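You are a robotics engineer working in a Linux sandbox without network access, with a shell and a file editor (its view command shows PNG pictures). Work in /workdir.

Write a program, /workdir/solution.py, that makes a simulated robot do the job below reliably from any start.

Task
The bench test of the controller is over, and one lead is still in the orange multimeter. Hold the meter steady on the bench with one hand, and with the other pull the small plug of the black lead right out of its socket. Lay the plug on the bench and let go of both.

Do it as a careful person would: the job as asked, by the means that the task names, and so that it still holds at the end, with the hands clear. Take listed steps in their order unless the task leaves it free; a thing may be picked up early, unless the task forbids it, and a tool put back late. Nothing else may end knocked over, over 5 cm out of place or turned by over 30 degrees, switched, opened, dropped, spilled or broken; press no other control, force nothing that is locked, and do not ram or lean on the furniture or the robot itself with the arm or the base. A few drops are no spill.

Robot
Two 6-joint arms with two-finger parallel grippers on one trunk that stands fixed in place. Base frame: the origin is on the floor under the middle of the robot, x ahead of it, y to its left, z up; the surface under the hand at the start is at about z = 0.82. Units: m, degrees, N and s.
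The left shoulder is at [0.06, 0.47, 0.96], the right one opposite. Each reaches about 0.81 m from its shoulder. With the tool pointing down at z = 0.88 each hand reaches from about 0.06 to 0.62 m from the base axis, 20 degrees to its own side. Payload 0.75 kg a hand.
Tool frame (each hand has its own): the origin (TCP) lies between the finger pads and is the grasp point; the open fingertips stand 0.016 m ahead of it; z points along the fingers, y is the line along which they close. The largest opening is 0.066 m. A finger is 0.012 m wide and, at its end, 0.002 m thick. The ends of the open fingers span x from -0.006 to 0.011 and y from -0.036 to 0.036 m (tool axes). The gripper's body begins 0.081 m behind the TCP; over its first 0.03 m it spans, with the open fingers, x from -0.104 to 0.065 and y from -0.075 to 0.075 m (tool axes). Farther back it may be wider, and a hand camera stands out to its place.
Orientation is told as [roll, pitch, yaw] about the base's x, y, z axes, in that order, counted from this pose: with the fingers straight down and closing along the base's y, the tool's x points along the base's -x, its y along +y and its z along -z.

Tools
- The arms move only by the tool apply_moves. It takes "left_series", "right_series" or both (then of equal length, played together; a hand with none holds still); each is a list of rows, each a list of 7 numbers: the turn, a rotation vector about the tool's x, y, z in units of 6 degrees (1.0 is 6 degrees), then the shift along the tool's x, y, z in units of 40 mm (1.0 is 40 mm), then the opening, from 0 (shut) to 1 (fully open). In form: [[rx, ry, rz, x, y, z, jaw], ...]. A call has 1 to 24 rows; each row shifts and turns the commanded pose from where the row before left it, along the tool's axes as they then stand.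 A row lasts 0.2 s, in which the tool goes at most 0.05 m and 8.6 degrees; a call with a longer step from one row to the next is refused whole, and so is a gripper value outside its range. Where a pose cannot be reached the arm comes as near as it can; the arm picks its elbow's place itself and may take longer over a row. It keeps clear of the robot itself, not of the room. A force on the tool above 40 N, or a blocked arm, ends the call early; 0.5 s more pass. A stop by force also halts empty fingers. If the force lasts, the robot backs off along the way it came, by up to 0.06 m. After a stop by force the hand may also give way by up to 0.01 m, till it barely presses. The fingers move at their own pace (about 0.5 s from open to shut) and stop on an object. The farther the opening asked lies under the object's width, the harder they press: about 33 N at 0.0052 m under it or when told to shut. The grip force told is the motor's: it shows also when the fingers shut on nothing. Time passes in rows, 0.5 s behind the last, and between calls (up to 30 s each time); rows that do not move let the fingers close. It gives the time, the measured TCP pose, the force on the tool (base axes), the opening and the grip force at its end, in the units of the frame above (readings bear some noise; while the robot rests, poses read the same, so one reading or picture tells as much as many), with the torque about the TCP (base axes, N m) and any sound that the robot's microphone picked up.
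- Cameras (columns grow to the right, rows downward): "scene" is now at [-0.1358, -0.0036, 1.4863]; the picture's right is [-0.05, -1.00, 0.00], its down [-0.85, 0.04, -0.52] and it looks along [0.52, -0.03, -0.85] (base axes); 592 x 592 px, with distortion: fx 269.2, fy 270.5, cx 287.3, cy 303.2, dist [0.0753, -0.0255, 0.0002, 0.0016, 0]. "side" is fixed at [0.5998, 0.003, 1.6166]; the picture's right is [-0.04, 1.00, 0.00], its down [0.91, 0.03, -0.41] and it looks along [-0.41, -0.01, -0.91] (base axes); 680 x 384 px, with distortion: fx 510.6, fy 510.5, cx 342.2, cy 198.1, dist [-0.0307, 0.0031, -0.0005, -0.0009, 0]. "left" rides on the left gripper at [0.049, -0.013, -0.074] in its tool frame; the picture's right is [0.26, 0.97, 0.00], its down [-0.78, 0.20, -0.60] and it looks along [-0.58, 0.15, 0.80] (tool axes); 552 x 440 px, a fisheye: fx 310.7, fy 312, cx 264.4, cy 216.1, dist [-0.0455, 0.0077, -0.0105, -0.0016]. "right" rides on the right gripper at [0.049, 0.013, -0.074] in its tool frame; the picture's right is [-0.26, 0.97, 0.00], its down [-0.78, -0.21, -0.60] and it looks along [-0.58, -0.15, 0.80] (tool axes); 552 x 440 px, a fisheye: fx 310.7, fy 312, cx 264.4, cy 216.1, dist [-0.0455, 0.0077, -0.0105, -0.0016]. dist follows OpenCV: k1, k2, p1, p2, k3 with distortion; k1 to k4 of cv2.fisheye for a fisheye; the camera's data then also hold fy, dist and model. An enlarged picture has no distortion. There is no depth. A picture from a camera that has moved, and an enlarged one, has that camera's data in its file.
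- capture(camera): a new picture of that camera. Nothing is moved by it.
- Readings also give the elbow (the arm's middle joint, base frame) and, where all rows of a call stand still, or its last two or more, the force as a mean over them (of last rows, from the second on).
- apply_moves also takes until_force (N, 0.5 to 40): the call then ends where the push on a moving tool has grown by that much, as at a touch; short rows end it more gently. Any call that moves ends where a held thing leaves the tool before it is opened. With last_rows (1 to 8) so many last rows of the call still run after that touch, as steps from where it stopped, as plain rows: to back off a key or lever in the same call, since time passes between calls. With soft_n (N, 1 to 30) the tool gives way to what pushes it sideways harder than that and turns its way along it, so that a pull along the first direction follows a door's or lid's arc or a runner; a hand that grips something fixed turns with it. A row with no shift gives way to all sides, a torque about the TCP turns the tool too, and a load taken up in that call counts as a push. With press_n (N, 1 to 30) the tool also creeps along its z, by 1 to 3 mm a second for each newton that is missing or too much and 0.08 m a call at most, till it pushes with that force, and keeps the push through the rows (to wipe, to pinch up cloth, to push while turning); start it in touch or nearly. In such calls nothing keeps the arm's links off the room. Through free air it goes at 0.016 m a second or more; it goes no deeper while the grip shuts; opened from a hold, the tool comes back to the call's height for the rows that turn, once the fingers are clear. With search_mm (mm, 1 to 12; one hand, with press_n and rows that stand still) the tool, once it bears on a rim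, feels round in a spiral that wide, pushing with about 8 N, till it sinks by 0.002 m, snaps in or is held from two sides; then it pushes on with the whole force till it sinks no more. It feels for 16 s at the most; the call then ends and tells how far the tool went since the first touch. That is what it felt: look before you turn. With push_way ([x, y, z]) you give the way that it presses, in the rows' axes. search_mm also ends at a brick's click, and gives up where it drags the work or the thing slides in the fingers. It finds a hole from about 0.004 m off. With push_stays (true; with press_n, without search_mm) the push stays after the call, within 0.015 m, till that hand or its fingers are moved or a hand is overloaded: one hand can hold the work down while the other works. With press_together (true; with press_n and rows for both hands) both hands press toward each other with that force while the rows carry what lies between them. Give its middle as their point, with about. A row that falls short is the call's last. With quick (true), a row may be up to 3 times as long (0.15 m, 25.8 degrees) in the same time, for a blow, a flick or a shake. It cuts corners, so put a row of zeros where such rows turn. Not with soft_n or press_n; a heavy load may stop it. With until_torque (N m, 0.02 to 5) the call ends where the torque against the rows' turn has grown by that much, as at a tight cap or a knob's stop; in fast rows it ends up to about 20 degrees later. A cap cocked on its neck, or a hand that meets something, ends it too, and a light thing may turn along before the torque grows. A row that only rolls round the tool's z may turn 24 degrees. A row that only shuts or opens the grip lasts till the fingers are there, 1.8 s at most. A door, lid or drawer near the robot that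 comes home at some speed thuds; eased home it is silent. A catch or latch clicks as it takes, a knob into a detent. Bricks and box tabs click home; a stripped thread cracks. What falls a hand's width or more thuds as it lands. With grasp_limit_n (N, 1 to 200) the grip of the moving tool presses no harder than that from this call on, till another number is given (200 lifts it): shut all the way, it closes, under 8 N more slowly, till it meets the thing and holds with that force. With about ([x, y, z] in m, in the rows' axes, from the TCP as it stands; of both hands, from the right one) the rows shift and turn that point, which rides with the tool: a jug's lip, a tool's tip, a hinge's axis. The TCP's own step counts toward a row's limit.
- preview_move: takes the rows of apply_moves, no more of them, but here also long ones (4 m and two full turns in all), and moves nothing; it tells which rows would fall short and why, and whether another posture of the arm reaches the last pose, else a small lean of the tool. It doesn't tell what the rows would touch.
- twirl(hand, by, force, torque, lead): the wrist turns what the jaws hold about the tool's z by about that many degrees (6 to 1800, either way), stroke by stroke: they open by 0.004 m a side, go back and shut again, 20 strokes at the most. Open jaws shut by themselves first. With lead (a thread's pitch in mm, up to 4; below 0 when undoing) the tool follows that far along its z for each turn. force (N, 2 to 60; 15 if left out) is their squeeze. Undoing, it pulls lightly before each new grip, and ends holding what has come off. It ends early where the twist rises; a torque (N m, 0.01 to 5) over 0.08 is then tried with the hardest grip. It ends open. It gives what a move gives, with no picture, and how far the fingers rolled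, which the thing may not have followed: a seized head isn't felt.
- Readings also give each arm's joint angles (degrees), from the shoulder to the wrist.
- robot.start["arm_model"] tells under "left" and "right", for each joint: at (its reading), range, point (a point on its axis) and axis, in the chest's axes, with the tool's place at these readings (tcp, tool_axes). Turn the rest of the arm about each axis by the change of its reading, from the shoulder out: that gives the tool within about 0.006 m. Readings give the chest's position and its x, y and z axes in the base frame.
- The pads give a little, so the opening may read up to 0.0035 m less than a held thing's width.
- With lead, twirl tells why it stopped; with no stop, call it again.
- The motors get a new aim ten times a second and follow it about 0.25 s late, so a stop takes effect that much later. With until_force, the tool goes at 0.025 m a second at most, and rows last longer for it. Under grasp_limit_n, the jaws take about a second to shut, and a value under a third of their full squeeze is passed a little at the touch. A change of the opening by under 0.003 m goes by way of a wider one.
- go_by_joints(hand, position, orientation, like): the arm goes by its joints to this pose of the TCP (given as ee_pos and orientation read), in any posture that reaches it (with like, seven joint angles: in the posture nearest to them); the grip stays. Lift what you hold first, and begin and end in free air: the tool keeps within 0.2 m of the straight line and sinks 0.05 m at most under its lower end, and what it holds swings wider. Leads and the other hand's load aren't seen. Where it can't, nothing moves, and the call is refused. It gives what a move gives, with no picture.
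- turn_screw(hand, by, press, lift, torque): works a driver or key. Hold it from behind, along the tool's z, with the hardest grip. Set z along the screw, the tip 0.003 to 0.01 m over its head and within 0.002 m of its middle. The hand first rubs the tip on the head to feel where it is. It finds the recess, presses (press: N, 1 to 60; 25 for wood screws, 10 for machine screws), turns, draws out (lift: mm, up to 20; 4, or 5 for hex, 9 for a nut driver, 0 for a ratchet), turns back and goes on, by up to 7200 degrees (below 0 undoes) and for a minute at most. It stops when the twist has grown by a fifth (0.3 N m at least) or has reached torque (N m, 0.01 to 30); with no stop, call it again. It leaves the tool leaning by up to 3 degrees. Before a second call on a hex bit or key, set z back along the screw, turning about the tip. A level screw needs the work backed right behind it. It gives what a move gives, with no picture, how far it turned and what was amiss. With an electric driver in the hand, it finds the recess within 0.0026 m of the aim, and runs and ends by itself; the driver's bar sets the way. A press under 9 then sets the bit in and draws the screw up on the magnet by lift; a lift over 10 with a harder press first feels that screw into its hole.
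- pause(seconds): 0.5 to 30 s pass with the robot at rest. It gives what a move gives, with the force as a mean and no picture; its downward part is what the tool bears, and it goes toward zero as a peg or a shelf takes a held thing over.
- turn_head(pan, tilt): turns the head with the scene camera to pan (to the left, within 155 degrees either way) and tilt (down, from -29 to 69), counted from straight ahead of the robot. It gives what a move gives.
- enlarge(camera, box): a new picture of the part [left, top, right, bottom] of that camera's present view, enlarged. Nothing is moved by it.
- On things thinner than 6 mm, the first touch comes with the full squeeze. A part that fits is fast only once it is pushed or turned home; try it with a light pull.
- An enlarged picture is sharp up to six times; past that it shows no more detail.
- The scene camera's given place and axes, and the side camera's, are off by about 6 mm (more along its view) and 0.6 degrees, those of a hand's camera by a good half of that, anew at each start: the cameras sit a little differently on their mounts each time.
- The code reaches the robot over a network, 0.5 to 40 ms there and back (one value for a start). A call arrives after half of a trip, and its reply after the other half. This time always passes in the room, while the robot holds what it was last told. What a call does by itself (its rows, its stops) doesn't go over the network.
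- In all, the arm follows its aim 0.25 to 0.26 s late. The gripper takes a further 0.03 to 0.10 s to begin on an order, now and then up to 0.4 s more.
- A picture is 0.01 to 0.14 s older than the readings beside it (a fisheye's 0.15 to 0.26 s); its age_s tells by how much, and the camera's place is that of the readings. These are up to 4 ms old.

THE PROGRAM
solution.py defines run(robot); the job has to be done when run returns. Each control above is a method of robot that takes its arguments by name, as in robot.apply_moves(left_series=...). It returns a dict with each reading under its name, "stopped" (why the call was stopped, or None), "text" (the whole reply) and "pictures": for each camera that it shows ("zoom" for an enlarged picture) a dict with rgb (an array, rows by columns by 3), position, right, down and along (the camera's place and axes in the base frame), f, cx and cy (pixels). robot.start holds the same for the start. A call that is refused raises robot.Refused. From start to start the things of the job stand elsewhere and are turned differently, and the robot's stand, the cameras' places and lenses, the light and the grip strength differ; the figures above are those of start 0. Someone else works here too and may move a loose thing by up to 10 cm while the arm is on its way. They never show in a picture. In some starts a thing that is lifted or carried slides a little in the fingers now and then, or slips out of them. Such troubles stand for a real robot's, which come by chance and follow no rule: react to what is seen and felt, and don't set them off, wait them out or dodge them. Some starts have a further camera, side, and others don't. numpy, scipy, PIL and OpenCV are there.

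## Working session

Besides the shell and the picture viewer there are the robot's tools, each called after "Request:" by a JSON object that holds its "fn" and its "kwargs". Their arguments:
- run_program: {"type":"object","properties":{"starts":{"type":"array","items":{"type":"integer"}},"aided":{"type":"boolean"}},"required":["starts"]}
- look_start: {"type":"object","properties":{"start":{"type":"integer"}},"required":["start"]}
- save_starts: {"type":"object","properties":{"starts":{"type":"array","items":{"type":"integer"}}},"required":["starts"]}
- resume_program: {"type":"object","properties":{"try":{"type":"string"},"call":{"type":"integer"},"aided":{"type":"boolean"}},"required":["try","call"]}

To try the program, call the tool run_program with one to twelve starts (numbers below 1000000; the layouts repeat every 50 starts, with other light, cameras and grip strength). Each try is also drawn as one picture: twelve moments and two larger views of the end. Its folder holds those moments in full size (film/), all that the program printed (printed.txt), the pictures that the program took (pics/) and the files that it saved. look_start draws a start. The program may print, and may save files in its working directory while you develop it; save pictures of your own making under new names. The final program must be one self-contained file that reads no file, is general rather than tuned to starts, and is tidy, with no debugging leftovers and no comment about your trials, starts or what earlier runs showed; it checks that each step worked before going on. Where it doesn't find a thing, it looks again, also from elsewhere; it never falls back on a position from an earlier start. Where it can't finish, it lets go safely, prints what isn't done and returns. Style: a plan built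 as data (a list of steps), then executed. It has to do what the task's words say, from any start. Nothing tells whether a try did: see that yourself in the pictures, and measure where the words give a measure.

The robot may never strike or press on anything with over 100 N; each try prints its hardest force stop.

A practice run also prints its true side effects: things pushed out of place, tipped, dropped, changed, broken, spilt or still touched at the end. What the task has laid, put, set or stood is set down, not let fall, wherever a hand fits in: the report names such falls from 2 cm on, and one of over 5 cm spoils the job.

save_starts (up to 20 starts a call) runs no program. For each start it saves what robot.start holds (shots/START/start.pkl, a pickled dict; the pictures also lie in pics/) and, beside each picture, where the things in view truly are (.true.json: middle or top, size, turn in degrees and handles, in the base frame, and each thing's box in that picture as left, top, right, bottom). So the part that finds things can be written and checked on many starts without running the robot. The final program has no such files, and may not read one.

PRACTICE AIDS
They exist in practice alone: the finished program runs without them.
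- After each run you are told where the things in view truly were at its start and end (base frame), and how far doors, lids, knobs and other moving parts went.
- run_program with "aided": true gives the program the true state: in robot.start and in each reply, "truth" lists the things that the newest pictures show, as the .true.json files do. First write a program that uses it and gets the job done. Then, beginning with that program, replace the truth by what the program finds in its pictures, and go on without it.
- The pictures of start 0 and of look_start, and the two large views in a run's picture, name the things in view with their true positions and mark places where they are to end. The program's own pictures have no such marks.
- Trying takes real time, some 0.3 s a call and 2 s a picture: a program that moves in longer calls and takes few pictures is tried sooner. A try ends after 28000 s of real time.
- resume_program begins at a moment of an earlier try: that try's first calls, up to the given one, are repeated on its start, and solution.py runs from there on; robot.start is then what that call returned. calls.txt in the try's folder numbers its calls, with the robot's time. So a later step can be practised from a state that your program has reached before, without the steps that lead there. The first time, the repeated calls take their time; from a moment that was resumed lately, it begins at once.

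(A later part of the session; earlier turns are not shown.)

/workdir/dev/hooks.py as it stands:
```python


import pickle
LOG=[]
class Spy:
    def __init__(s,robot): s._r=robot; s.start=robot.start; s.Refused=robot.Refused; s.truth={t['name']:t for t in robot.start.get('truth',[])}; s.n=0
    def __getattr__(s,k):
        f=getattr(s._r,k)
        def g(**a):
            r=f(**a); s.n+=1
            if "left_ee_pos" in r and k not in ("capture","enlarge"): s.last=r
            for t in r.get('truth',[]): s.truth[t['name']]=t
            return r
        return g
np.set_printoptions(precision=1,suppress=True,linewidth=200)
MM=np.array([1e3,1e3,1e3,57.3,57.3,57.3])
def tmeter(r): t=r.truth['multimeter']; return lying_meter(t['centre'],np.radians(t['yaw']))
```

View /workdir/m.png

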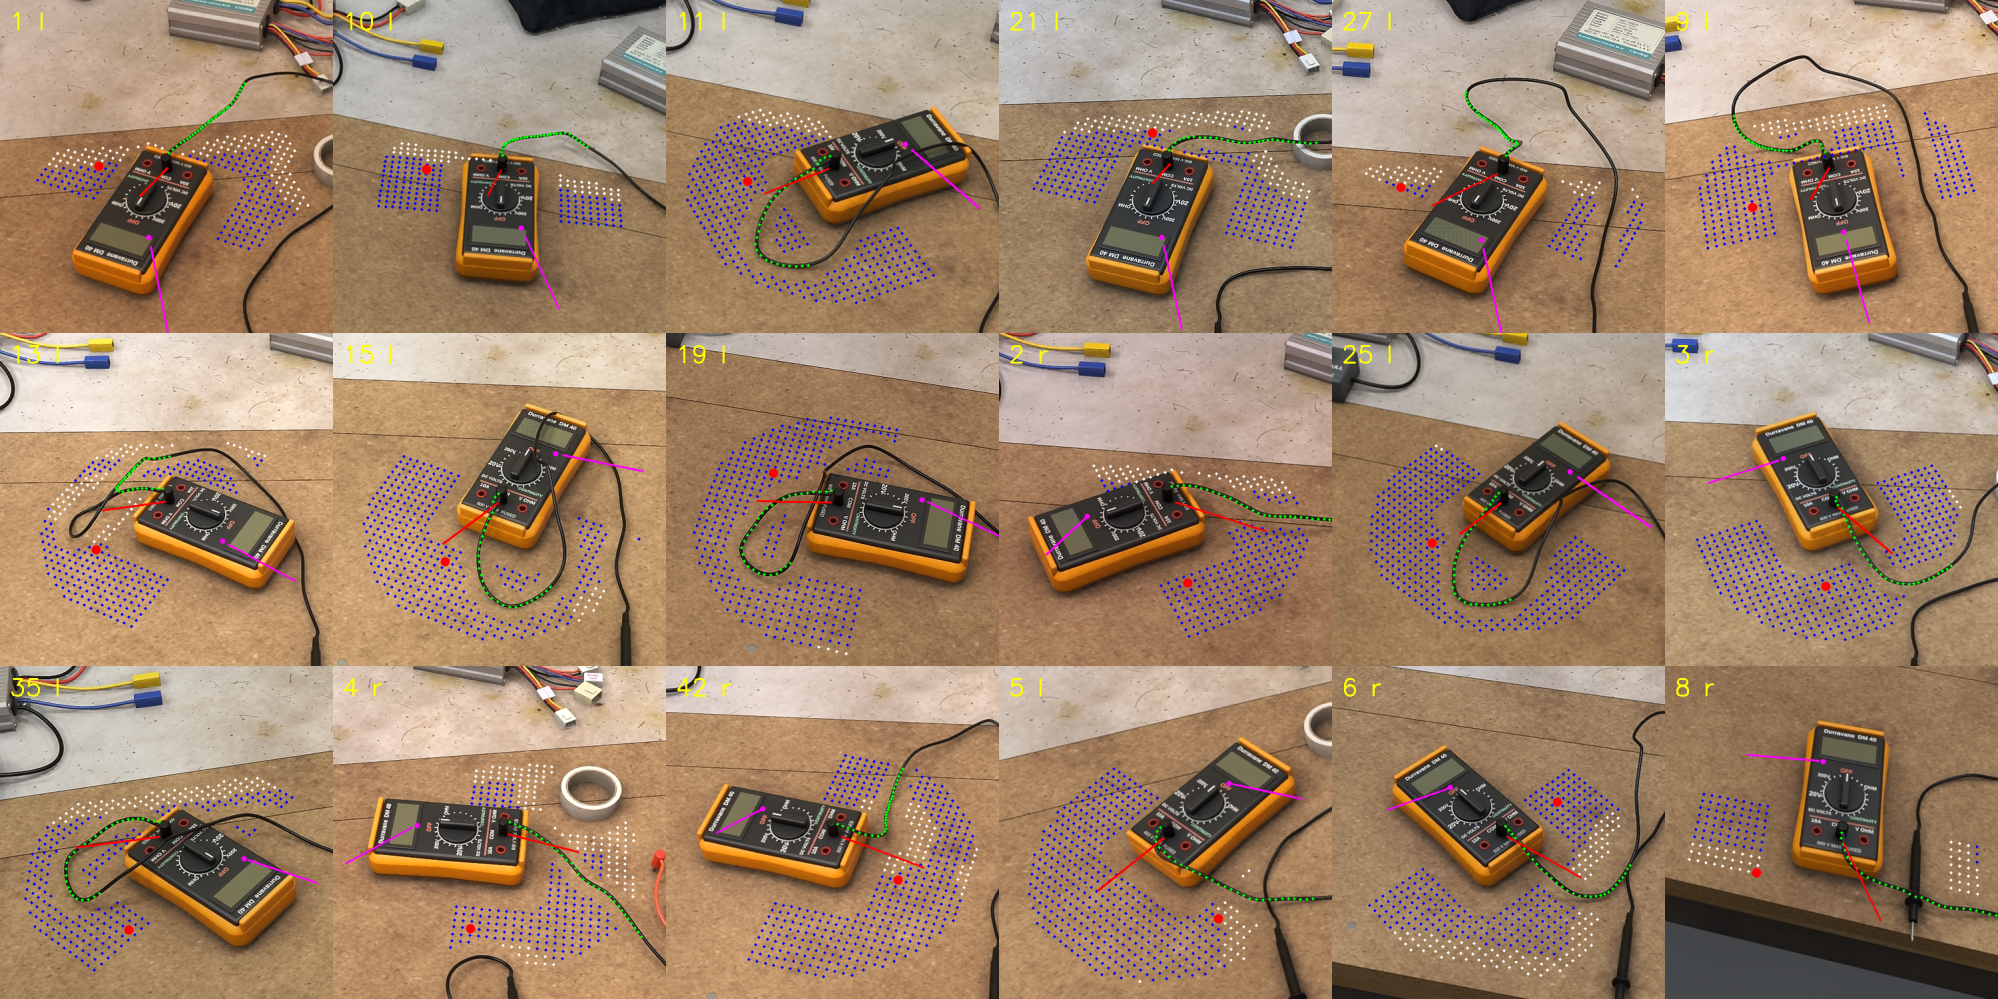

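```bash
cd /workdir && cat mk.sh && wc -l src/*.py dev/*.py && cat src/a_head.py src/b_vision.py
```

```text
#!/bin/sh
cd /workdir; cat src/[a-y]_*.py dev/hooks.py $1 > solution.py
  105 src/a_head.py
  184 src/b_vision.py
   55 src/c_fingers.py
  111 src/d_arm.py
  103 src/e_rig.py
  151 src/f_plan.py
  174 src/g_job.py
   22 dev/base.py
    8 dev/drop.py
   28 dev/e1.py
   15 dev/e10.py
   18 dev/e2.py
   24 dev/e3.py
   25 dev/e4.py
   21 dev/e5.py
   15 dev/e6.py
   45 dev/e7.py
   47 dev/e7b.py
   21 dev/e8.py
   21 dev/e9.py
   17 dev/hooks.py
   23 dev/lib.py
   13 dev/mont.py
   27 dev/r1.py
   16 dev/rect.py
   15 dev/t1.py
   22 dev/t10.py
   12 dev/t11.py
    8 dev/t12.py
    6 dev/t13.py
   23 dev/t14.py
   14 dev/t15.py
   24 dev/t16.py
    8 dev/t17.py
   13 dev/t18.py
   19 dev/t19.py
   55 dev/t2.py
   18 dev/t20.py
    9 dev/t3.py
   11 dev/t4.py
    2 dev/t5.py
   18 dev/t6.py
   16 dev/t7.py
    7 dev/t8.py
   10 dev/t9.py
   36 dev/tmpl.py
 1635 total
"""Unplug the black test lead from the multimeter and lay its plug on the bench."""
import itertools

import cv2
import numpy as np
from scipy.ndimage import distance_transform_edt, map_coordinates
from scipy.optimize import minimize
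from scipy.spatial.distance import cdist
from scipy.spatial.transform import Rotation

UP = np.array([0.0, 0.0, 1.0])
HANDS = ("left", "right")
BENCH_Z = 0.82

# The meter's frame: origin in the middle of its face, y toward the display, z up.
FACE_HEIGHT = 0.030
METER_HALF = np.array([0.037, 0.067])
SOCKET = np.array([0.0, -0.046, 0.0])


# ---------------------------------------------------------------- geometry

def turn(rotvec):
    return Rotation.from_rotvec(rotvec).as_matrix()


def rotvec(matrix):
    return Rotation.from_matrix(matrix).as_rotvec()


def unit(v):
    return v / np.linalg.norm(v, axis=-1, keepdims=True)


class Pose:
    """A place p and axes R (as columns)."""

    def __init__(self, p, R):
        self.p, self.R = np.asarray(p, float), np.asarray(R, float)

    def __call__(self, points):
        return np.asarray(points) @ self.R.T + self.p

    def __matmul__(self, other):
        return Pose(self(other.p), self.R @ other.R)

    def __add__(self, twist):
        """Shifted by twist[:3] and turned by twist[3:], both in the outer frame."""
        return Pose(self.p + twist[:3], turn(twist[3:]) @ self.R)

    def __sub__(self, other):
        return np.r_[self.p - other.p, rotvec(self.R @ other.R.T)]

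    def shifted(self, shift):
        return Pose(self.p + shift, self.R)

    def inverse(self):
        return Pose(-self.R.T @ self.p, self.R.T)

    @property
    def yaw(self):
        return np.arctan2(self.R[1, 0] - self.R[0, 1], self.R[0, 0] + self.R[1, 1])


def lying_meter(xy, yaw):
    return Pose([xy[0], xy[1], BENCH_Z + FACE_HEIGHT], turn(yaw * UP))


class View:
    """A picture with its lens and its camera's pose."""

    def __init__(self, picture):
        self.rgb = picture["rgb"].astype(np.float32)
        axes = np.column_stack([picture[k] for k in ("right", "down", "along")])
        self.pose = Pose(picture["position"], turn(rotvec(axes)))
        self.focal = np.array([picture["f"], picture.get("fy", picture["f"])])
        self.centre = np.array([picture["cx"], picture["cy"]])
        self.dist = np.array(picture.get("dist", np.zeros(5)))
        self.fisheye = picture.get("model") == "fisheye"
        self.usable = np.ones(self.rgb.shape[:2], np.float32)

    def project(self, points):
        x, y, z = np.moveaxis((points - self.pose.p) @ self.pose.R, -1, 0)
        off_axis = np.hypot(x, y) + 1e-9
        angle = np.arctan2(off_axis, z)
        if self.fisheye:
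            scale = angle * np.polyval([*self.dist[::-1], 1], angle ** 2) / off_axis
            u, v = x * scale, y * scale
        else:
            k1, k2, p1, p2, k3 = self.dist
            x, y = x / np.maximum(z, 1e-6), y / np.maximum(z, 1e-6)
            r2 = x * x + y * y
            scale = np.polyval([k3, k2, k1, 1], r2)
            u = x * scale + 2 * p1 * x * y + p2 * (r2 + 2 * x * x)
            v = y * scale + 2 * p2 * x * y + p1 * (r2 + 2 * y * y)
        pixels = np.stack([u, v], -1) * self.focal + self.centre
        return np.where((angle < (1.25 if self.fisheye else 1.0))[..., None], pixels, -1e3)

    def sample(self, points):
        """The colours at a grid of points, and where these are in plain view."""
        pixels = self.project(points).astype(np.float32)
        colours = cv2.remap(self.rgb, pixels, None, cv2.INTER_LINEAR)
        return colours, (cv2.remap(self.usable, pixels, None, cv2.INTER_LINEAR) > 0.99).astype(np.float32)


# ---------------------------------------------------------------- finding the meter

# The print on the face, in mm: text, left, right, middle height, letter height.
LABELS = [("Durravane", -23.1, 3.9, 56.5, 3.9), ("DM 40", 7.2, 23.1, 56.5, 3.9),
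          ("OFF", -5.2, 5.0, 17.7, 3.9), ("200V", -24.0, -13.4, 8.8, 3.4),
          ("OHM", 15.9, 26.2, 5.2, 3.4), ("20V", -29.3, -18.9, -11.4, 4.1),
          ("DC VOLTS", -28.0, -9.0, -27.2, 2.9), ("CONTINUITY", 6.4, 28.2, -27.2, 2.7),
          ("10A", -24.5, -16.5, -36.8, 3.4), ("COM", -7.8, 2.5, -36.8, 3.4),
          ("V OHM", 11.5, 26.1, -36.8, 3.4), ("600 V MAX", -17.6, 2.0, -56.4, 2.9),
          ("FUSED", 4.6, 17.5, -56.4, 2.9)]
DRAWN_HALF = np.array([0.048, 0.078])
DRAWN_STEP = 0.000125
LEAD_HEIGHT = 0.014
LEAD_TRACED = 0.15


def draw_meter():
    """The meter as seen from above, on a patch of bench."""
    x, y = np.moveaxis(grid(DRAWN_HALF, DRAWN_STEP)[..., :2] * 1000, -1, 0)
    from_dial = np.hypot(x, y + 7)
    from_tick = from_dial * np.abs(np.sin(12 * np.arctan2(y + 7, x))) / 12
    from_socket = np.hypot(np.abs(x) - 19, y + 46)
    white = np.array([235, 235, 235])
    image = np.full((*x.shape, 3), (160, 125, 92), np.float32)
    for area, colour in [
            ((np.abs(x) < 37) & (np.abs(y) < 67), (230, 145, 25)),
            ((np.abs(x) < 31) & (np.abs(y) < 61.5), (75, 75, 78)),
            ((np.abs(x) < 23.6) & (np.abs(y - 39.35) < 9.55), (140, 142, 125)),
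            ((np.abs(x) < 26.6) & (np.abs(y + 33) < 0.6), (215, 115, 105)),
            (np.abs(from_dial - 17.45) < 0.45, white),
            ((np.abs(from_dial - 18.9) < 1.3) & (from_tick < 0.45), white),
            (from_socket < 4.2, (160, 65, 65)),
            (np.hypot(x, y + 46) < 5, (35, 35, 35))]:
        image[area] = colour
    for text, left, right, middle, height in LABELS:
        ink = cv2.putText(np.zeros((120, 800), np.uint8), text, (20, 90), cv2.FONT_HERSHEY_SIMPLEX, 3, 255, 14)
        u, v, w, h = cv2.boundingRect(ink)
        rows, columns = np.abs(y[:, 0] - middle) < height / 2, (x[0] > left) & (x[0] < right)
        ink = cv2.resize(ink[v:v + h, u:u + w], (columns.sum(), rows.sum()), interpolation=cv2.INTER_AREA)
        area = np.ix_(rows, columns)
        image[area] += (white - image[area]) * (ink[::-1, :, None] / 255)
    return image


def grid(half, step):
    """Points of the plane z = 0; rows go along y, columns along x."""
    nx, ny = np.round(2 * np.asarray(half) / step).astype(int)
    x, y = np.meshgrid((np.arange(nx) - (nx - 1) / 2) * step, (np.arange(ny) - (ny - 1) / 2) * step)
    return np.stack([x, y, np.zeros_like(x)], -1)


def smooth(values, weight, sigma):
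    total = cv2.GaussianBlur(weight, (0, 0), sigma, borderType=cv2.BORDER_CONSTANT)
    return cv2.GaussianBlur(values * weight, (0, 0), sigma, borderType=cv2.BORDER_CONSTANT) / (total + 1e-4)


def brightness(colours):
    return np.log(colours.max(-1) + 25)


def band(values, weight, fine, coarse):
    return (smooth(values, weight, fine) - smooth(values, weight, coarse)) * weight


class MeterModel:
    """Finds the meter's pose in a picture by matching it with a drawing."""

    def __init__(self):
        self.drawing = draw_meter()

    def drawn(self, step):
        return cv2.resize(self.drawing, grid(DRAWN_HALF, step).shape[1::-1], interpolation=cv2.INTER_AREA)

    def match(self, view, meter, reach, step):
        """Slides the drawing over the plane of a guess: the best score and pose."""
        def features(colours, seen):
            orange = (colours[..., 0] - colours[..., 2]) / (colours.max(-1) + 25)
            return np.dstack([band(c, seen, 0.7, 0.012 / step) for c in (brightness(colours), 1.5 * orange)])

        def slide(image, pattern):
            return cv2.matchTemplate(image, pattern, cv2.TM_CCORR)

        drawn = self.drawn(step)
        whole = np.ones(drawn.shape[:2], np.float32)
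        pattern = features(drawn, whole)
        margin = np.ceil(reach / step) * step
        colours, seen = view.sample(meter(grid(DRAWN_HALF + margin, step)))
        image = features(colours, seen)
        energy = (pattern ** 2).sum(-1)
        covered = np.maximum(slide(seen, energy), 0.4 * energy.sum())
        score = slide(image, pattern) / np.sqrt((np.maximum(slide((image ** 2).sum(-1), whole), 0) + 1) * covered)
        _, best, _, place = cv2.minMaxLoc(score)
        return best, Pose(meter([*(np.array(place) * step - margin), 0]), meter.R)

    def search(self, view, guesses, reach, step):
        """The matches for all guesses, the best first."""
        found = sorted((self.match(view, g, reach, step) for g in guesses), key=lambda m: -m[0])
        return [pose for _, pose in found]

    def fit(self, view, meter, tilt_free=True):
        """Aligns the print on the face; gives the pose and the share of the print that agrees."""
        for step, fine, rounds in ((0.002, 1.0, 8), (0.001, 1.3, 8), (0.001, 0.8, 6)):
            points = grid(DRAWN_HALF, step)
            x, y = points[..., 0], points[..., 1]
            flat = (np.abs(x) < 0.0295) & (np.abs(y) < 0.0595) & (np.hypot(x, y + 0.007) > 0.0145)
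            flat &= np.hypot(x, y - SOCKET[1]) > 0.006
            drawn = brightness(self.drawn(step))
            for _ in range(rounds):
                colours, seen = view.sample(meter(points))
                seen = seen * flat
                if seen.sum() < 0.15 * flat.sum():
                    return meter, 0.0
                image, pattern = (band(c, seen, fine, 3 * fine) for c in (brightness(colours), drawn))
                image_size, pattern_size = (np.sqrt(smooth(c * c, seen, 4 * fine) + 2e-4) for c in (image, pattern))
                image, pattern = image / image_size, pattern / pattern_size
                agreement = np.clip(smooth(image * pattern, seen, 3 * fine), 0, 1)
                inner = cv2.erode(seen, np.ones((3, 3), np.uint8)) > 0
                # A point of the face that moves seems to slide along the line of sight.
                sight = points[inner] - meter.inverse()(view.pose.p)
                dy, dx = (g[inner] for g in np.gradient((image + pattern) / 2, step))
                slope = np.column_stack([dx, dy, -(dx * sight[:, 0] + dy * sight[:, 1]) / sight[:, 2]])
                rates = np.hstack([slope, np.cross(points[inner], slope)])
                if not tilt_free:
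                    rates[:, 2:5] = 0
                weighted = rates.T * agreement[inner] ** 2
                damping = np.diag([1e5, 1e5, 1e5, 2e3, 2e3, 2e3])
                change = np.linalg.solve(weighted @ rates + damping, weighted @ (pattern - image)[inner])
                meter = meter @ Pose(change[:3], turn(change[3:]))
        detail = band(drawn, flat.astype(np.float32), fine, 3 * fine) ** 2
        return meter, float((detail * seen)[agreement > 0.6].sum() / detail.sum())

    def locate(self, view, guess, reach, yaws=(0,), heights=(0,), tries=2, tilt_free=True):
        """The best fit within this reach of a guess, turned from it by one of these angles and raised by one of these heights."""
        guesses = [Pose(guess.p + height * UP, guess.R @ turn(np.radians(yaw) * UP)) for yaw in yaws for height in heights]
        starts = [guess] + self.search(view, guesses, reach, 0.002)[:tries]
        return max((self.fit(view, start, tilt_free) for start in starts), key=lambda fit: fit[1])


def clear_of_lead(view, meter, places):
    """For places between the dial and the display: 1 where no lead runs near, down to 0 where one does."""
    points = grid([0.021, 0.010], 0.001) + [0, 0.031, 0]
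    shade = view.sample(meter(points))[0].max(-1)
    lead = points[shade < 0.68 * np.median(shade, axis=1, keepdims=True)]
    return 1 - np.minimum((cdist(places, lead) < 0.012).sum(1) / 20, 1)


def bare_bench(view, meter):
    """Spots of the bench round the plug's end of the meter, each with its distance from the nearest lead,
    and from the nearest bulky thing or edge."""
    step = 0.001
    points = grid([0.18, 0.15], step) + SOCKET - FACE_HEIGHT * UP
    sight = meter.inverse()(view.pose.p) - points
    behind_meter = np.min([from_case(points + sight * height / sight[..., 2:]) for height in (0, 0.016, 0.032)], axis=0) < 0.006
    colours, seen = view.sample(meter(points))
    tones = np.log(cv2.GaussianBlur(colours, (0, 0), 1.5) + 10)
    wood = (seen > 0) & ~behind_meter & (tones[..., 0] > tones[..., 2] + 0.2)
    tones -= np.median(tones[wood if wood.any() else seen > 0], axis=0)
    light = tones.mean(-1)
    taken = ((np.abs(light) > 0.42) | (np.abs(tones - light[..., None]).max(-1) > 0.15)) & ~behind_meter
    bulky = cv2.morphologyEx(taken.astype(np.uint8), cv2.MORPH_OPEN, cv2.getStructuringElement(cv2.MORPH_ELLIPSE, (9, 9))) > 0
    wanted = (points[..., 1] < -0.01) & (from_case(points) > 0.02) & (np.linalg.norm(points - SOCKET, axis=-1) < 0.125)
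    wanted &= (np.indices(wanted.shape) % 7 == 0).all(0)
    return zip(points[wanted], *(distance_transform_edt(~area)[wanted] * step for area in (taken, bulky)))


def trace_lead(view, meter):
    """The course of the lead's first LEAD_TRACED metres: the darkest smooth line that starts at the plug."""
    step, bends = 0.005, np.radians(np.linspace(-28, 28, 9))
    paths, ways, costs = np.array([[SOCKET + [0, -step, LEAD_HEIGHT]]]), np.array([-np.pi / 2]), np.zeros(1)
    for length in np.arange(step, LEAD_TRACED, step):
        paths, ways = np.repeat(paths, len(bends), 0), (ways[:, None] + bends).ravel()
        ahead = np.column_stack([np.cos(ways), np.sin(ways), 0 * ways])
        ends = paths[:, -1] + step * ahead
        ends[:, 2] = np.interp(length, [0.015, 0.11], [LEAD_HEIGHT, 0.002 - FACE_HEIGHT])
        across = np.cross(ahead, UP)[:, None] * [[-0.004], [0], [0.004]]
        left, middle, right = brightness(view.sample(meter(ends[:, None] + across))[0]).T
        costs = (costs[:, None] + bends ** 2).ravel() + middle - np.minimum(left, right)
        order = np.argsort(costs)
        apart = np.unique(np.round(np.column_stack([ends[:, :2] / 0.001, ways / 0.2]))[order], axis=0, return_index=True)[1]
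        keep = order[np.sort(apart)[:300]]
        paths, ways, costs = np.concatenate([paths, ends[:, None]], 1)[keep], ways[keep], costs[keep]
    return paths[0]
```

```bash
cd /workdir && cat src/c_fingers.py src/d_arm.py src/e_rig.py
```

```text
# ---------------------------------------------------------------- the fingers in a hand's own camera

MAX_OPENING = 0.066
TIP = np.array([0.0032, 0.0, 0.0164])
# One finger in the tool frame, y counted from its pad: the outline that the camera sees, and its root.
FINGER_OUTLINE = np.array([[14.3, 15.1, -14], [8.1, 2.2, 16.4], [8.1, 0, 16.4], [-1.8, 0, 16.4], [-12.6, 3, -14]]) / 1000
FINGER_ROOT = np.array([[19, 5, -34], [19, 23, -34], [28, 6, -44], [28, 26, -44], [28, 7, -56], [28, 27, -56],
                        [-28, 7, -56], [-28, 27, -56]]) / 1000


def on_finger(points, side, opening):
    return (points + [0, opening / 2, 0]) * [1, side, 1]


def on_fingers(points, opening):
    return np.vstack([on_finger(points, side, opening) for side in (1, -1)])


def seat_camera(view, opening):
    """The camera's pose in the tool frame, shifted till the fingers' outline lies on their edges."""
    edges = [(a + (b - a) * share, b - a, side)
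             for side in (1, -1) for i in (0, 2, 3)
             for a, b in [on_finger(FINGER_OUTLINE[i:i + 2], side, opening)]
             for share in np.linspace(0.15, 0.9, 12)]
    points, ways, sides = (np.array(column) for column in zip(*edges))
    along = unit(view.project(points + 0.01 * ways) - view.project(points))
    outward = np.column_stack([-along[:, 1], along[:, 0]]) * sides[:, None]

    def rises(shifts, image, gap):
        pixels = view.project(points - np.reshape(shifts, (-1, 1, 3)))
        outer, inner = (map_coordinates(image, np.moveaxis(pixels + way * gap * outward, -1, 0)[::-1], order=1)
                        for way in (1, -1))
        return outer - inner

    wide, sharp = cv2.GaussianBlur(brightness(view.rgb), (0, 0), 2.5), cv2.GaussianBlur(view.rgb.max(-1), (0, 0), 1)
    shifts = np.array(list(itertools.product(np.arange(-0.012, 0.0121, 0.0015), repeat=3)))
    shift = shifts[rises(shifts, wide, 3).mean(-1).argmax()]
    shift = minimize(lambda s: -rises(s, sharp, 1).mean(), shift, method="Nelder-Mead",
                     options=dict(initial_simplex=shift + np.vstack([np.zeros(3), 0.001 * np.eye(3)]), xatol=2e-5)).x
    return view.pose.shifted(shift), (rises(shift, wide, 3) > 0.25).mean()


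def hide_fingers(view, tool, opening):
    """Marks the fingers, and the rim of the lens, as not in plain view."""
    corners = np.vstack([FINGER_OUTLINE, FINGER_ROOT])
    shares = np.linspace(0, 1, 7)[:, None, None, None]
    body = (corners[:, None] * shares + corners[None] * (1 - shares)).reshape(-1, 3)
    for side in (1, -1):
        pixels = view.project(tool(on_finger(body, side, opening)))
        cv2.fillConvexPoly(view.usable, cv2.convexHull(pixels[pixels[:, 0] > -999].astype(np.int32)), 0)
    rows, columns = np.indices(view.usable.shape)
    view.usable[np.hypot(columns - view.centre[0], rows - view.centre[1]) > view.focal[0]] = 0
    view.usable = cv2.erode(view.usable, np.ones((5, 5), np.uint8))


# ---------------------------------------------------------------- the arms

FINGERS_DOWN = np.diag([-1.0, 1.0, -1.0])
# From the waist to the wrist: how stiffly each joint follows its aim (N m per radian).
JOINT_STIFFNESS = np.array([60.0, 135.0, 165.0, 30.0, 40.0, 30.0])
# How far the shoulder's aim must run back before the shoulder follows it upward.
SHOULDER_SLACK = np.radians(2.0)
SLOW, BRISK = 0.007, 0.022


class Trouble(Exception):
    """A step did not work."""


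def leaning(azimuth, lean):
    """Tool axes with the fingers leaning toward an azimuth and closing level."""
    return turn(azimuth * UP) @ turn([0, -lean, 0]) @ FINGERS_DOWN


def tip_at(place, axes):
    """The tool's pose with the fingertips at a place."""
    return Pose(place - axes @ TIP, axes)


def between(start, end, count):
    return [start + (end - start) * (i + 1) / count for i in range(count)]


def rows_for(twist, pace):
    return int(np.ceil(max(np.linalg.norm(twist[:3]) / pace, np.linalg.norm(twist[3:]) / min(4 * pace, 0.1))))


class Arm:
    """One arm: its kinematics, its readings, and the pose that it was last told to take."""

    def __init__(self, name, start):
        self.name = name
        self.side = 1 if name == "left" else -1
        self.aside = np.array([0.0, self.side, 0.0])
        model = start["arm_model"][name]
        chest = Pose(start["chest position"], np.transpose(start["chest axes"]))
        self.joints = [i for i, axis in enumerate(model["axis"]) if np.any(axis)]
        self.points = chest(model["point"])[self.joints]
        self.axes = unit(np.array(model["axis"])[self.joints] @ chest.R.T)
        self.model_angles = np.radians(model["at"])[self.joints]
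        self.model_tool = chest @ Pose(model["tcp"], turn(rotvec(np.transpose(model["tool_axes"]))))
        self.shoulder = self.points[1]
        self.lengths = np.linalg.norm(np.diff([*self.points[[1, 2, 4]], self.model_tool.p], axis=0), axis=1)
        self.read(start)
        self.jaw = 1.0
        self.aim, self.rising, self.sinking_lag = self.tool, False, 0.0

    def read(self, reply):
        name = self.name
        spin = Rotation.from_euler("xyz", reply[name + "_orientation"], degrees=True).as_matrix()
        self.tool = Pose(reply[name + "_ee_pos"], spin @ FINGERS_DOWN)
        self.tip = self.tool(TIP)
        self.angles = np.radians(reply[name + "_joint angles"])[self.joints]
        self.opening = reply[name + "_grip_width"]
        self.force = np.array(reply.get(name + "_mean force", reply[name + "_ft_force"]))

    def kinematics(self, angles):
        """The tool's pose at these joint angles, and its twist per radian of each joint."""
        link, points, axes = Pose(np.zeros(3), np.eye(3)), [], []
        for point, axis, change in zip(self.points, self.axes, angles - self.model_angles):
            points.append(link(point))
            axes.append(link.R @ axis)
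            spin = turn(axis * change)
            link = link @ Pose(point - spin @ point, spin)
        tool = link @ self.model_tool
        return tool, np.hstack([np.cross(axes, tool.p - points), axes]).T

    def twist_for(self, change):
        """The tool's twist for a change of the joint angles."""
        return self.kinematics(self.angles + change)[0] - self.kinematics(self.angles)[0]

    def take_up_slack(self, twist):
        """The twist that uses up the shoulder's slack, where this move makes the shoulder turn back."""
        shoulder_rate = np.linalg.pinv(self.kinematics(self.angles)[1], rcond=1e-3)[1]
        change, lag = shoulder_rate @ twist, shoulder_rate @ (self.aim - self.tool)
        if abs(change) < np.radians(0.2) or (change < 0) == self.rising:
            return np.zeros(6)
        self.rising = not self.rising
        if self.rising:
            self.sinking_lag = min(lag, np.radians(0.6))
        return self.twist_for(np.eye(6)[1] * (-SHOULDER_SLACK if self.rising else self.sinking_lag - lag))

    def give_under(self, force):
        """The twist by which the aim has to run ahead for the fingertips to push with this force."""
        rates = self.kinematics(self.angles)[1]
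        return self.twist_for(rates.T @ np.r_[force, np.cross(self.tool.R @ TIP, force)] / JOINT_STIFFNESS)

    def posture(self, tool):
        """For a pose of the tool: the elbow's bend, and how far the wrist bends downward."""
        upper, fore, hand = self.lengths
        reach = tool([0, 0, -hand]) - self.shoulder
        span = np.linalg.norm(reach)
        bend = np.arccos(np.clip((span ** 2 - upper ** 2 - fore ** 2) / (2 * upper * fore), -1, 1))
        slope = np.arcsin(reach[2] / span) - bend / 2
        above_forearm = np.cos(slope) * UP - np.sin(slope) * unit(reach * [1, 1, 0])
        return bend, np.arcsin(-tool.R[:, 2] @ above_forearm)

    def rows_through(self, aims):
        rows = []
        for aim in aims:
            step = self.aim.inverse() @ aim
            rows.append([*(np.degrees(rotvec(step.R)) / 6).tolist(), *(step.p / 0.04).tolist(), float(self.jaw)])
            self.aim = aim
        return rows


class Rig:
    """The robot: both arms and the cameras."""

    def __init__(self, robot):
        self.robot = robot
        self.arms = [Arm(name, robot.start) for name in HANDS]
        self.mounts = {}

    def note(self, reply):
        for arm in self.arms:
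            arm.read(reply)

    def play(self, twists, pace=SLOW, rest=3):
        """Changes the arms' aims by these twists, all at once, and lets the arms come to rest; tells of a stop."""
        slacks = {arm: arm.take_up_slack(twist) for arm, twist in twists.items()}
        lead_in = max(rows_for(slack, BRISK) for slack in slacks.values())
        count = max(rows_for(twist, pace) for twist in twists.values())
        paths = {}
        for arm, twist in twists.items():
            start = arm.aim + slacks[arm]
            paths[arm] = between(arm.aim, start, lead_in) + between(start, start + twist, count) + [start + twist] * rest
        for first in range(0, lead_in + count + rest, 24):
            reply = self.robot.apply_moves(**{arm.name + "_series": arm.rows_through(path[first:first + 24])
                                              for arm, path in paths.items()})
            self.note(reply)
            if reply["stopped"]:
                for arm in paths:
                    arm.aim, arm.rising = arm.tool, False
                return reply["stopped"]
        return None

    def move(self, targets, pace=SLOW):
        """Takes tools straight toward these poses; each comes to rest a little off its own."""
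        for _ in range(3):
            stopped = self.play({arm: target - arm.tool for arm, target in targets.items()}, pace)
            if not stopped:
                return
            pace = SLOW / 2
        raise Trouble(stopped)

    def settle(self, arm, target, tolerance):
        """Moves till the fingertips are where they are meant to be."""
        for _ in range(10):
            self.move({arm: target})
            if np.linalg.norm(arm.tip - target(TIP)) < tolerance:
                return
            if not -0.022 < arm.aim.p[2] - arm.tool.p[2] < 0.045:
                break
        raise Trouble(f"the {arm.name} hand does not get to its place")

    def push(self, arm, force):
        """Adds this force to what the fingertips push with."""
        stopped = self.play({arm: arm.give_under(force)})
        if stopped:
            raise Trouble(stopped)

    def touch_down(self, arm):
        """Lowers a hand in small steps till it follows no further."""
        heights = [arm.tip[2]]
        while len(heights) < 3 or heights[-3] - heights[-1] > 0.0035:
            if self.play({arm: np.r_[-0.005 * UP, 0, 0, 0]}):
                return
            heights.append(arm.tip[2])

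    def relax(self, arm):
        """Ends a push without moving the hand."""
        arm.rising = arm.aim.p[2] < arm.tool.p[2]
        self.play({arm: arm.tool - arm.aim})
        arm.rising = False

    def pause(self, arm):
        self.play({arm: np.zeros(6)}, rest=6)

    def set_jaw(self, arm, opening):
        arm.jaw = opening / MAX_OPENING
        self.pause(arm)

    def hand_view(self, arm):
        """A picture from a hand's camera; the camera's seat is taken from the best sight of the fingers so far."""
        view = View(self.robot.capture(camera=arm.name)["pictures"][arm.name])
        mount, trust = self.mounts.get(arm, (None, -1))
        if trust < 0.95:
            view.pose = arm.tool.inverse() @ view.pose
            mount, trust = max((mount, trust), seat_camera(view, arm.opening), key=lambda seat: seat[1])
            self.mounts[arm] = mount, trust
        view.pose = arm.tool @ mount
        hide_fingers(view, arm.tool, arm.opening)
        return view

    def seat_cameras(self):
        for arm in self.arms:
            self.hand_view(arm)

    def scene_view(self):
        return View(self.robot.capture(camera="scene")["pictures"]["scene"])

    def scene_zoom(self, scene, place, radius=0.17):
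        """An enlarged picture of the bench round a place."""
        half = int(max(radius * scene.focal[0] / np.linalg.norm(place - scene.pose.p), 49))
        u, v = np.clip(scene.project(place), half, np.array(scene.rgb.shape[1::-1]) - half).astype(int).tolist()
        return View(self.robot.enlarge(camera="scene", box=[u - half, v - half, u + half, v + half])["pictures"]["zoom"])
```

```bash
cd /workdir && cat src/f_plan.py src/g_job.py
```

```text
# ---------------------------------------------------------------- choosing where the hands go
# Poses are planned in the meter's frame, so that each hand can follow the meter with its own camera.

DIAL = np.array([0.0, -0.007, 0.0])
PIN_DEPTH = 0.004
GRIP_HEIGHT = 0.007
GRIP_DEPTH = 0.003
LIFT = 0.017
WIDE = 0.028
# The right hand as balls in its tool frame (x, y, z, radius), in mm.
FINGER_BALLS = np.array([(3, 1, 8, 8), (1, 6, -10, 14), (1, 13, -32, 20), (2, 17, -55, 26), (0, 17, -72, 20)]) / 1000
BODY_BALLS = np.array([*((0, y, -92, 22) for y in (-62, -37, -12, 12, 37, 62)),
                       *((x, y, z, 19) for x, z in ((-97, -115), (-79, -123)) for y in (-10, 10)),
                       (53, 13, -86, 14), (-50, 0, -128, 20), (-10, 0, -120, 36), (0, 0, -155, 36), (0, 0, -195, 40)]) / 1000
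RADII = np.r_[BODY_BALLS[:, 3], FINGER_BALLS[:, 3], FINGER_BALLS[:, 3]]
FINGER_EDGES = np.linspace(FINGER_OUTLINE[[1, 2, 3]], [*FINGER_ROOT[[1, 0]], FINGER_OUTLINE[4]], 12).reshape(-1, 3)
PRESS_POINTS = np.array([(x, y, 0) for y in (22, 28, 34) for x in (0, -10, 10, -20, 20)]) / 1000


def balls(arm, tool, opening):
    return tool(np.vstack([BODY_BALLS[:, :3] * [1, -arm.side, 1], on_fingers(FINGER_BALLS[:, :3], opening)]))


def outside(sideways, upward):
    """The distance from a body, given how far a point lies beyond its side and above its top."""
    return np.hypot(np.maximum(sideways, 0), np.maximum(upward, 0)) + np.minimum(np.maximum(sideways, upward), 0)


def from_case(points):
    return outside(*np.moveaxis(np.abs(points[..., :2]) - METER_HALF, -1, 0))


def room_for(arm, tool, opening, on_face):
    """The least gap from the fingers to the dial or the case, and from the hand's body to the meter or the bench."""
    def gaps(points, with_case):
        dial = outside(np.linalg.norm((points - DIAL)[:, :2], axis=1) - 0.017, points[:, 2] - 0.010)
        return np.minimum(dial, outside(from_case(points), points[:, 2] - 0.002)) if with_case else dial

    body = balls(arm, tool, opening)[:len(BODY_BALLS)]
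    return (gaps(tool(on_fingers(FINGER_EDGES, opening)), not on_face).min(),
            (np.minimum(gaps(body, True), body[:, 2] + FACE_HEIGHT) - BODY_BALLS[:, 3]).min())


def short_of(value, wanted, least):
    """A cost: 0 from the wanted value on, 1 at the least that will do, and steep beyond that."""
    share = np.maximum((wanted - value) / (wanted - least), 0)
    return share ** 2 + 30 * np.maximum(share - 1, 0)


def pose_cost(arm, meter, tool, opening, on_face=True):
    bend, wrist = np.degrees(arm.posture(meter @ tool))
    finger_room, body_room = room_for(arm, tool, opening, on_face)
    return (2 * short_of(bend, 60, 32) + short_of(wrist, 25, 4)
            + short_of(finger_room, 0.010 if on_face else 0.020, 0.005) + short_of(body_room, 0.025, 0.008))


def stances(arm, meter, place):
    """Ways for a hand to come at a place: the tool's axes, their lean, and a cost for reaching round."""
    way = place - meter.inverse()(arm.shoulder)
    return [(leaning(np.arctan2(way[1], way[0]) + np.radians(swing), np.radians(lean)), lean, (swing / 45) ** 2)
            for swing in range(-56, 57, 7) for lean in range(10, 59, 4)]


def heading(axes):
    """The level direction in which the fingers lean."""
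    return np.cross(axes[:, 1], UP)


def backed_off(tool, height):
    """The pose at this height on a hand's way in."""
    return tool.shifted(height * (UP - 0.6 * heading(tool.R)))


def grips(arm, meter, plug):
    """Poses with the plug between the fingertips and the lead running along their gap, with their costs."""
    for axes, lean, cost in stances(arm, meter, plug):
        tool = tip_at(plug + GRIP_HEIGHT * UP + GRIP_DEPTH * heading(axes), axes)
        lead_to_jaws = np.degrees(np.arccos(min(abs(axes[1, 1]), 1)))
        yield cost + short_of(lead_to_jaws, 78, 35) + short_of(-lean, -26, -54) + pose_cost(arm, meter, tool, WIDE), tool


def presses(arm, meter, clear):
    """Poses with the shut fingertips on the face, with their costs: there the pull has little leverage, and no lead lies."""
    for point, share in zip(PRESS_POINTS, clear):
        leverage = ((METER_HALF - SOCKET[:2] * np.sign(point[:2])) / (METER_HALF - np.abs(point[:2]))).max()
        point_cost = 0.7 * leverage + 10 * abs(point[0]) + 3 * (1 - share)
        for axes, lean, cost in stances(arm, meter, point):
            tool = Pose(point - axes @ FINGER_OUTLINE[2], axes)
            yield point_cost + cost + short_of(-lean, -38, -60) + pose_cost(arm, meter, tool, 0), tool


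def cheapest_first(options):
    return sorted(options, key=lambda option: option[0])


def way_out(tool, aside):
    """The poses by which the plug's hand leaves a place: straight up, then toward its own side."""
    return [tool.shifted(shift) for shift in (0 * UP, 0.02 * UP, 0.04 * UP, 0.075 * UP + 0.04 * aside)]


def swept(arm, meter, tools):
    """For each of these poses, the hand's balls all along its way out."""
    return np.array([[balls(arm, pose, WIDE) for pose in way_out(tool, arm.aside @ meter.R)] for tool in tools])


def crowding(holder, press, ways):
    """The cost of each of these ways for how near it comes to the holding hand."""
    gaps = (cdist(balls(holder, press, 0), ways.reshape(-1, 3)) - RADII[:, None]).min(0).reshape(*ways.shape[:-1]) - RADII
    return 2 * short_of(gaps.min((1, 2)), 0.038, 0.014)


def best_pair(arms, meter, plug, clear):
    """The cheapest choice of holding hand, pulling hand, press and grip that leaves room between the hands."""
    least, best = 30, None
    for holder, puller in itertools.permutations(arms):
        grip_costs, grip_tools = zip(*cheapest_first(grips(puller, meter, plug)))
        ways = swept(puller, meter, grip_tools)
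        for press_cost, press in cheapest_first(presses(holder, meter, clear)):
            count = np.searchsorted(grip_costs, least - press_cost)
            if count == 0:
                break
            costs = press_cost + crowding(holder, press, ways[:count]) + grip_costs[:count]
            if costs.min() < least:
                least, best = costs.min(), (holder, puller, press, grip_tools[costs.argmin()])
    if best is None:
        raise Trouble("the hands cannot both get at the meter")
    return best


def best_carry(holder, puller, meter, press, grip, plug, lead, spots):
    """The shift that takes the plug to bare bench close by, clear of the meter and the other hand.

    The lead is stiff, so the plug had best swing round it, and neither pull nor push it along.
    """
    chord = np.linalg.norm(lead[-1] - lead[0])
    give = 0.022 + 0.4 * max(LEAD_TRACED - chord, 0)

    def options():
        for spot, from_leads, from_bulk in spots:
            carry = spot + PIN_DEPTH * UP - plug
            stretch = np.linalg.norm(lead[-1] - lead[0] - carry) - chord
            yield (2 * short_of(from_leads, 0.028, 0.008) + 2 * short_of(from_bulk, 0.055, 0.020) + short_of(from_case(spot), 0.042, 0.020)
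                   + (np.linalg.norm(carry) / 0.08) ** 2 + (max(stretch, -0.6 * stretch) / give) ** 2
                   + pose_cost(puller, meter, grip.shifted(carry), WIDE, on_face=False)), carry

    costs, carries = zip(*cheapest_first(options()))
    for share in ([1, 1, 1], [0.5, 0.5, 0]):
        costs = costs + crowding(holder, press, swept(puller, meter, [grip.shifted(carry * share) for carry in carries]))
    return carries[np.argmin(costs)]


# ---------------------------------------------------------------- the job

PARKING_HEIGHT = 1.04
HOVER = 0.06
HOLD_FORCE = 13.0


class Job:
    """The steps of the job, and what they know."""

    def __init__(self, robot):
        self.rig = Rig(robot)
        self.model = MeterModel()
        self.holder, self.puller = self.rig.arms
        self.plug = SOCKET
        self.seen = {}

    def park(self, *arms):
        for arm in arms:
            arm.jaw = 1.0
        self.rig.move({arm: Pose([0.27, 0.32 * arm.side, PARKING_HEIGHT], FINGERS_DOWN) for arm in arms}, BRISK)

    def glance(self, arm):
        """Follows the meter with a hand's camera; tells whether it was seen well, and near its last place."""
        meter, quality = self.model.locate(self.rig.hand_view(arm), self.seen[arm], 0.006)
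        found = quality > 0.25 and np.linalg.norm(meter.p - self.seen[arm].p) < 0.008
        if found:
            self.seen[arm] = meter
        return found

    def sight(self, arm, pose):
        """Brings a hand over its place and finds the meter with that hand's own camera."""
        self.rig.move({arm: self.meter @ backed_off(pose, HOVER + 0.03)}, BRISK)
        for height, back in ((HOVER, 0), (HOVER, 0.03), (HOVER + 0.025, 0.02)):
            self.rig.move({arm: self.meter @ backed_off(pose, height).shifted(-back * heading(pose.R))})
            self.seen[arm], quality = self.model.locate(self.rig.hand_view(arm), self.meter, 0.045, range(-8, 9, 4),
                                                        np.linspace(-0.018, 0.018, 7), tries=8)
            if quality > 0.42:
                return
        raise Trouble(f"the {arm.name} camera does not see the meter where it was")

    def check_unmoved(self):
        zoom = self.rig.scene_zoom(self.scene, self.meter(SOCKET))
        meter, quality = self.model.locate(zoom, self.meter, 0.06, range(-20, 21, 5), tilt_free=False)
        if quality > 0.35 and np.linalg.norm(meter(SOCKET) - self.meter(SOCKET)) > 0.005:
            raise Trouble("the meter has been moved")

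    def reach(self, arm, pose):
        self.rig.move({arm: self.seen[arm] @ pose})

    def tip_miss(self, arm, pose):
        return self.seen[arm].inverse()(arm.tip) - pose(TIP)

    def home_in(self, arm, pose, tolerance):
        """Moves and looks in turn till the fingertips are at their place."""
        for _ in range(5):
            self.rig.settle(arm, self.seen[arm] @ pose, tolerance)
            self.glance(arm)
            if np.linalg.norm(self.tip_miss(arm, pose)) < tolerance:
                return
        raise Trouble(f"the {arm.name} hand does not come to rest at its place")

    def check_held(self):
        if not 0.004 < self.puller.opening < 0.014:
            raise Trouble("the plug is not between the fingers")

    def find_meter(self):
        self.park(*self.rig.arms)
        for pan in (None, 0, 20, -20):
            if pan is not None:
                self.rig.robot.turn_head(pan=pan, tilt=50)
            self.scene = self.rig.scene_view()
            guesses = [lying_meter([0.42, 0.03], np.radians(yaw)) for yaw in range(0, 360, 10)]
            guess = self.model.search(self.scene, guesses, 0.36, 0.004)[0]
            self.zoom = self.rig.scene_zoom(self.scene, guess(SOCKET))
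            self.meter, quality = self.model.locate(self.zoom, guess, 0.02, [-5, 0, 5, 175, 180, 185], tilt_free=False)
            if quality > 0.35:
                self.rig.seat_cameras()
                return
        raise Trouble("the meter is not to be seen")

    def choose_places(self):
        clear = clear_of_lead(self.zoom, self.meter, PRESS_POINTS)
        self.holder, self.puller, self.press, self.grip = best_pair(self.rig.arms, self.meter, self.plug, clear)
        self.carry = best_carry(self.holder, self.puller, self.meter, self.press, self.grip, self.plug,
                                trace_lead(self.zoom, self.meter), bare_bench(self.zoom, self.meter))

    def sight_plug(self):
        self.sight(self.puller, self.grip)
        self.park(self.puller)
        self.check_unmoved()

    def hold_meter(self):
        arm = self.holder
        arm.jaw = 0.0
        self.sight(arm, self.press)
        self.check_unmoved()
        self.reach(arm, backed_off(self.press, 0.035))
        self.glance(arm)
        self.home_in(arm, backed_off(self.press, 0.014), 0.003)
        self.reach(arm, self.press.shifted(-0.003 * UP))
        self.rig.push(arm, -HOLD_FORCE * UP)
        if np.linalg.norm(self.tip_miss(arm, self.press)) > 0.007:
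            raise Trouble("the fingers do not bear on the meter's face")

    def grip_plug(self):
        arm = self.puller
        _, near, above, aside = way_out(self.grip, arm.aside @ self.meter.R)
        arm.jaw = WIDE / MAX_OPENING
        self.rig.move({arm: self.seen[arm] @ aside}, BRISK)
        self.reach(arm, above)
        if not self.glance(arm):
            raise Trouble("the meter is no longer where it was")
        self.home_in(arm, near, 0.0025)
        self.home_in(arm, self.grip, 0.0025)
        self.rig.set_jaw(arm, 0)
        self.check_held()
        self.grasp = arm.tool

    def pull_plug(self):
        arm = self.puller
        for _ in range(12):
            self.rig.push(arm, 1.5 * UP)
            self.check_held()
            if arm.tool.p[2] - self.grasp.p[2] > 0.006:
                break
        self.rig.pause(arm)
        self.glance(arm)
        if self.tip_miss(arm, self.grip)[2] < 0.008:
            raise Trouble("the plug does not come out")

    def lay_plug(self):
        arm = self.puller
        shortfall = self.grasp.p[2] + LIFT - arm.tool.p[2]
        if shortfall > 0.002:
            self.rig.settle(arm, arm.tool.shifted(shortfall * UP), 0.004)
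        rest = self.grasp.shifted(self.meter.R @ self.carry)
        over = rest.shifted((LIFT - self.carry[2]) * UP)
        for pose in [*between(arm.tool, over, 2), rest.shifted(0.014 * UP)]:
            self.rig.move({arm: pose})
            self.check_held()
        self.rig.touch_down(arm)
        self.check_held()
        if arm.tool.p[2] - rest.p[2] > 0.016:
            raise Trouble("the plug does not get down to the bench")

    def release_plug(self):
        arm = self.puller
        self.rig.relax(arm)
        self.rig.set_jaw(arm, WIDE)
        for pose in way_out(arm.tool, arm.aside)[2:]:
            self.rig.move({arm: pose})
        self.park(arm)

    def release_meter(self):
        arm = self.holder
        self.rig.relax(arm)
        self.rig.move({arm: backed_off(arm.tool, HOVER)})
        self.park(arm)

    def check_result(self):
        self.find_meter()


PLAN = [("find the meter", Job.find_meter),
        ("choose the places for the hands", Job.choose_places),
        ("sight the plug", Job.sight_plug),
        ("hold the meter", Job.hold_meter),
        ("grip the plug", Job.grip_plug),
        ("pull the plug out", Job.pull_plug),
        ("lay the plug on the bench", Job.lay_plug),
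        ("let go of the plug", Job.release_plug),
        ("let go of the meter", Job.release_meter),
        ("check the result", Job.check_result)]
```

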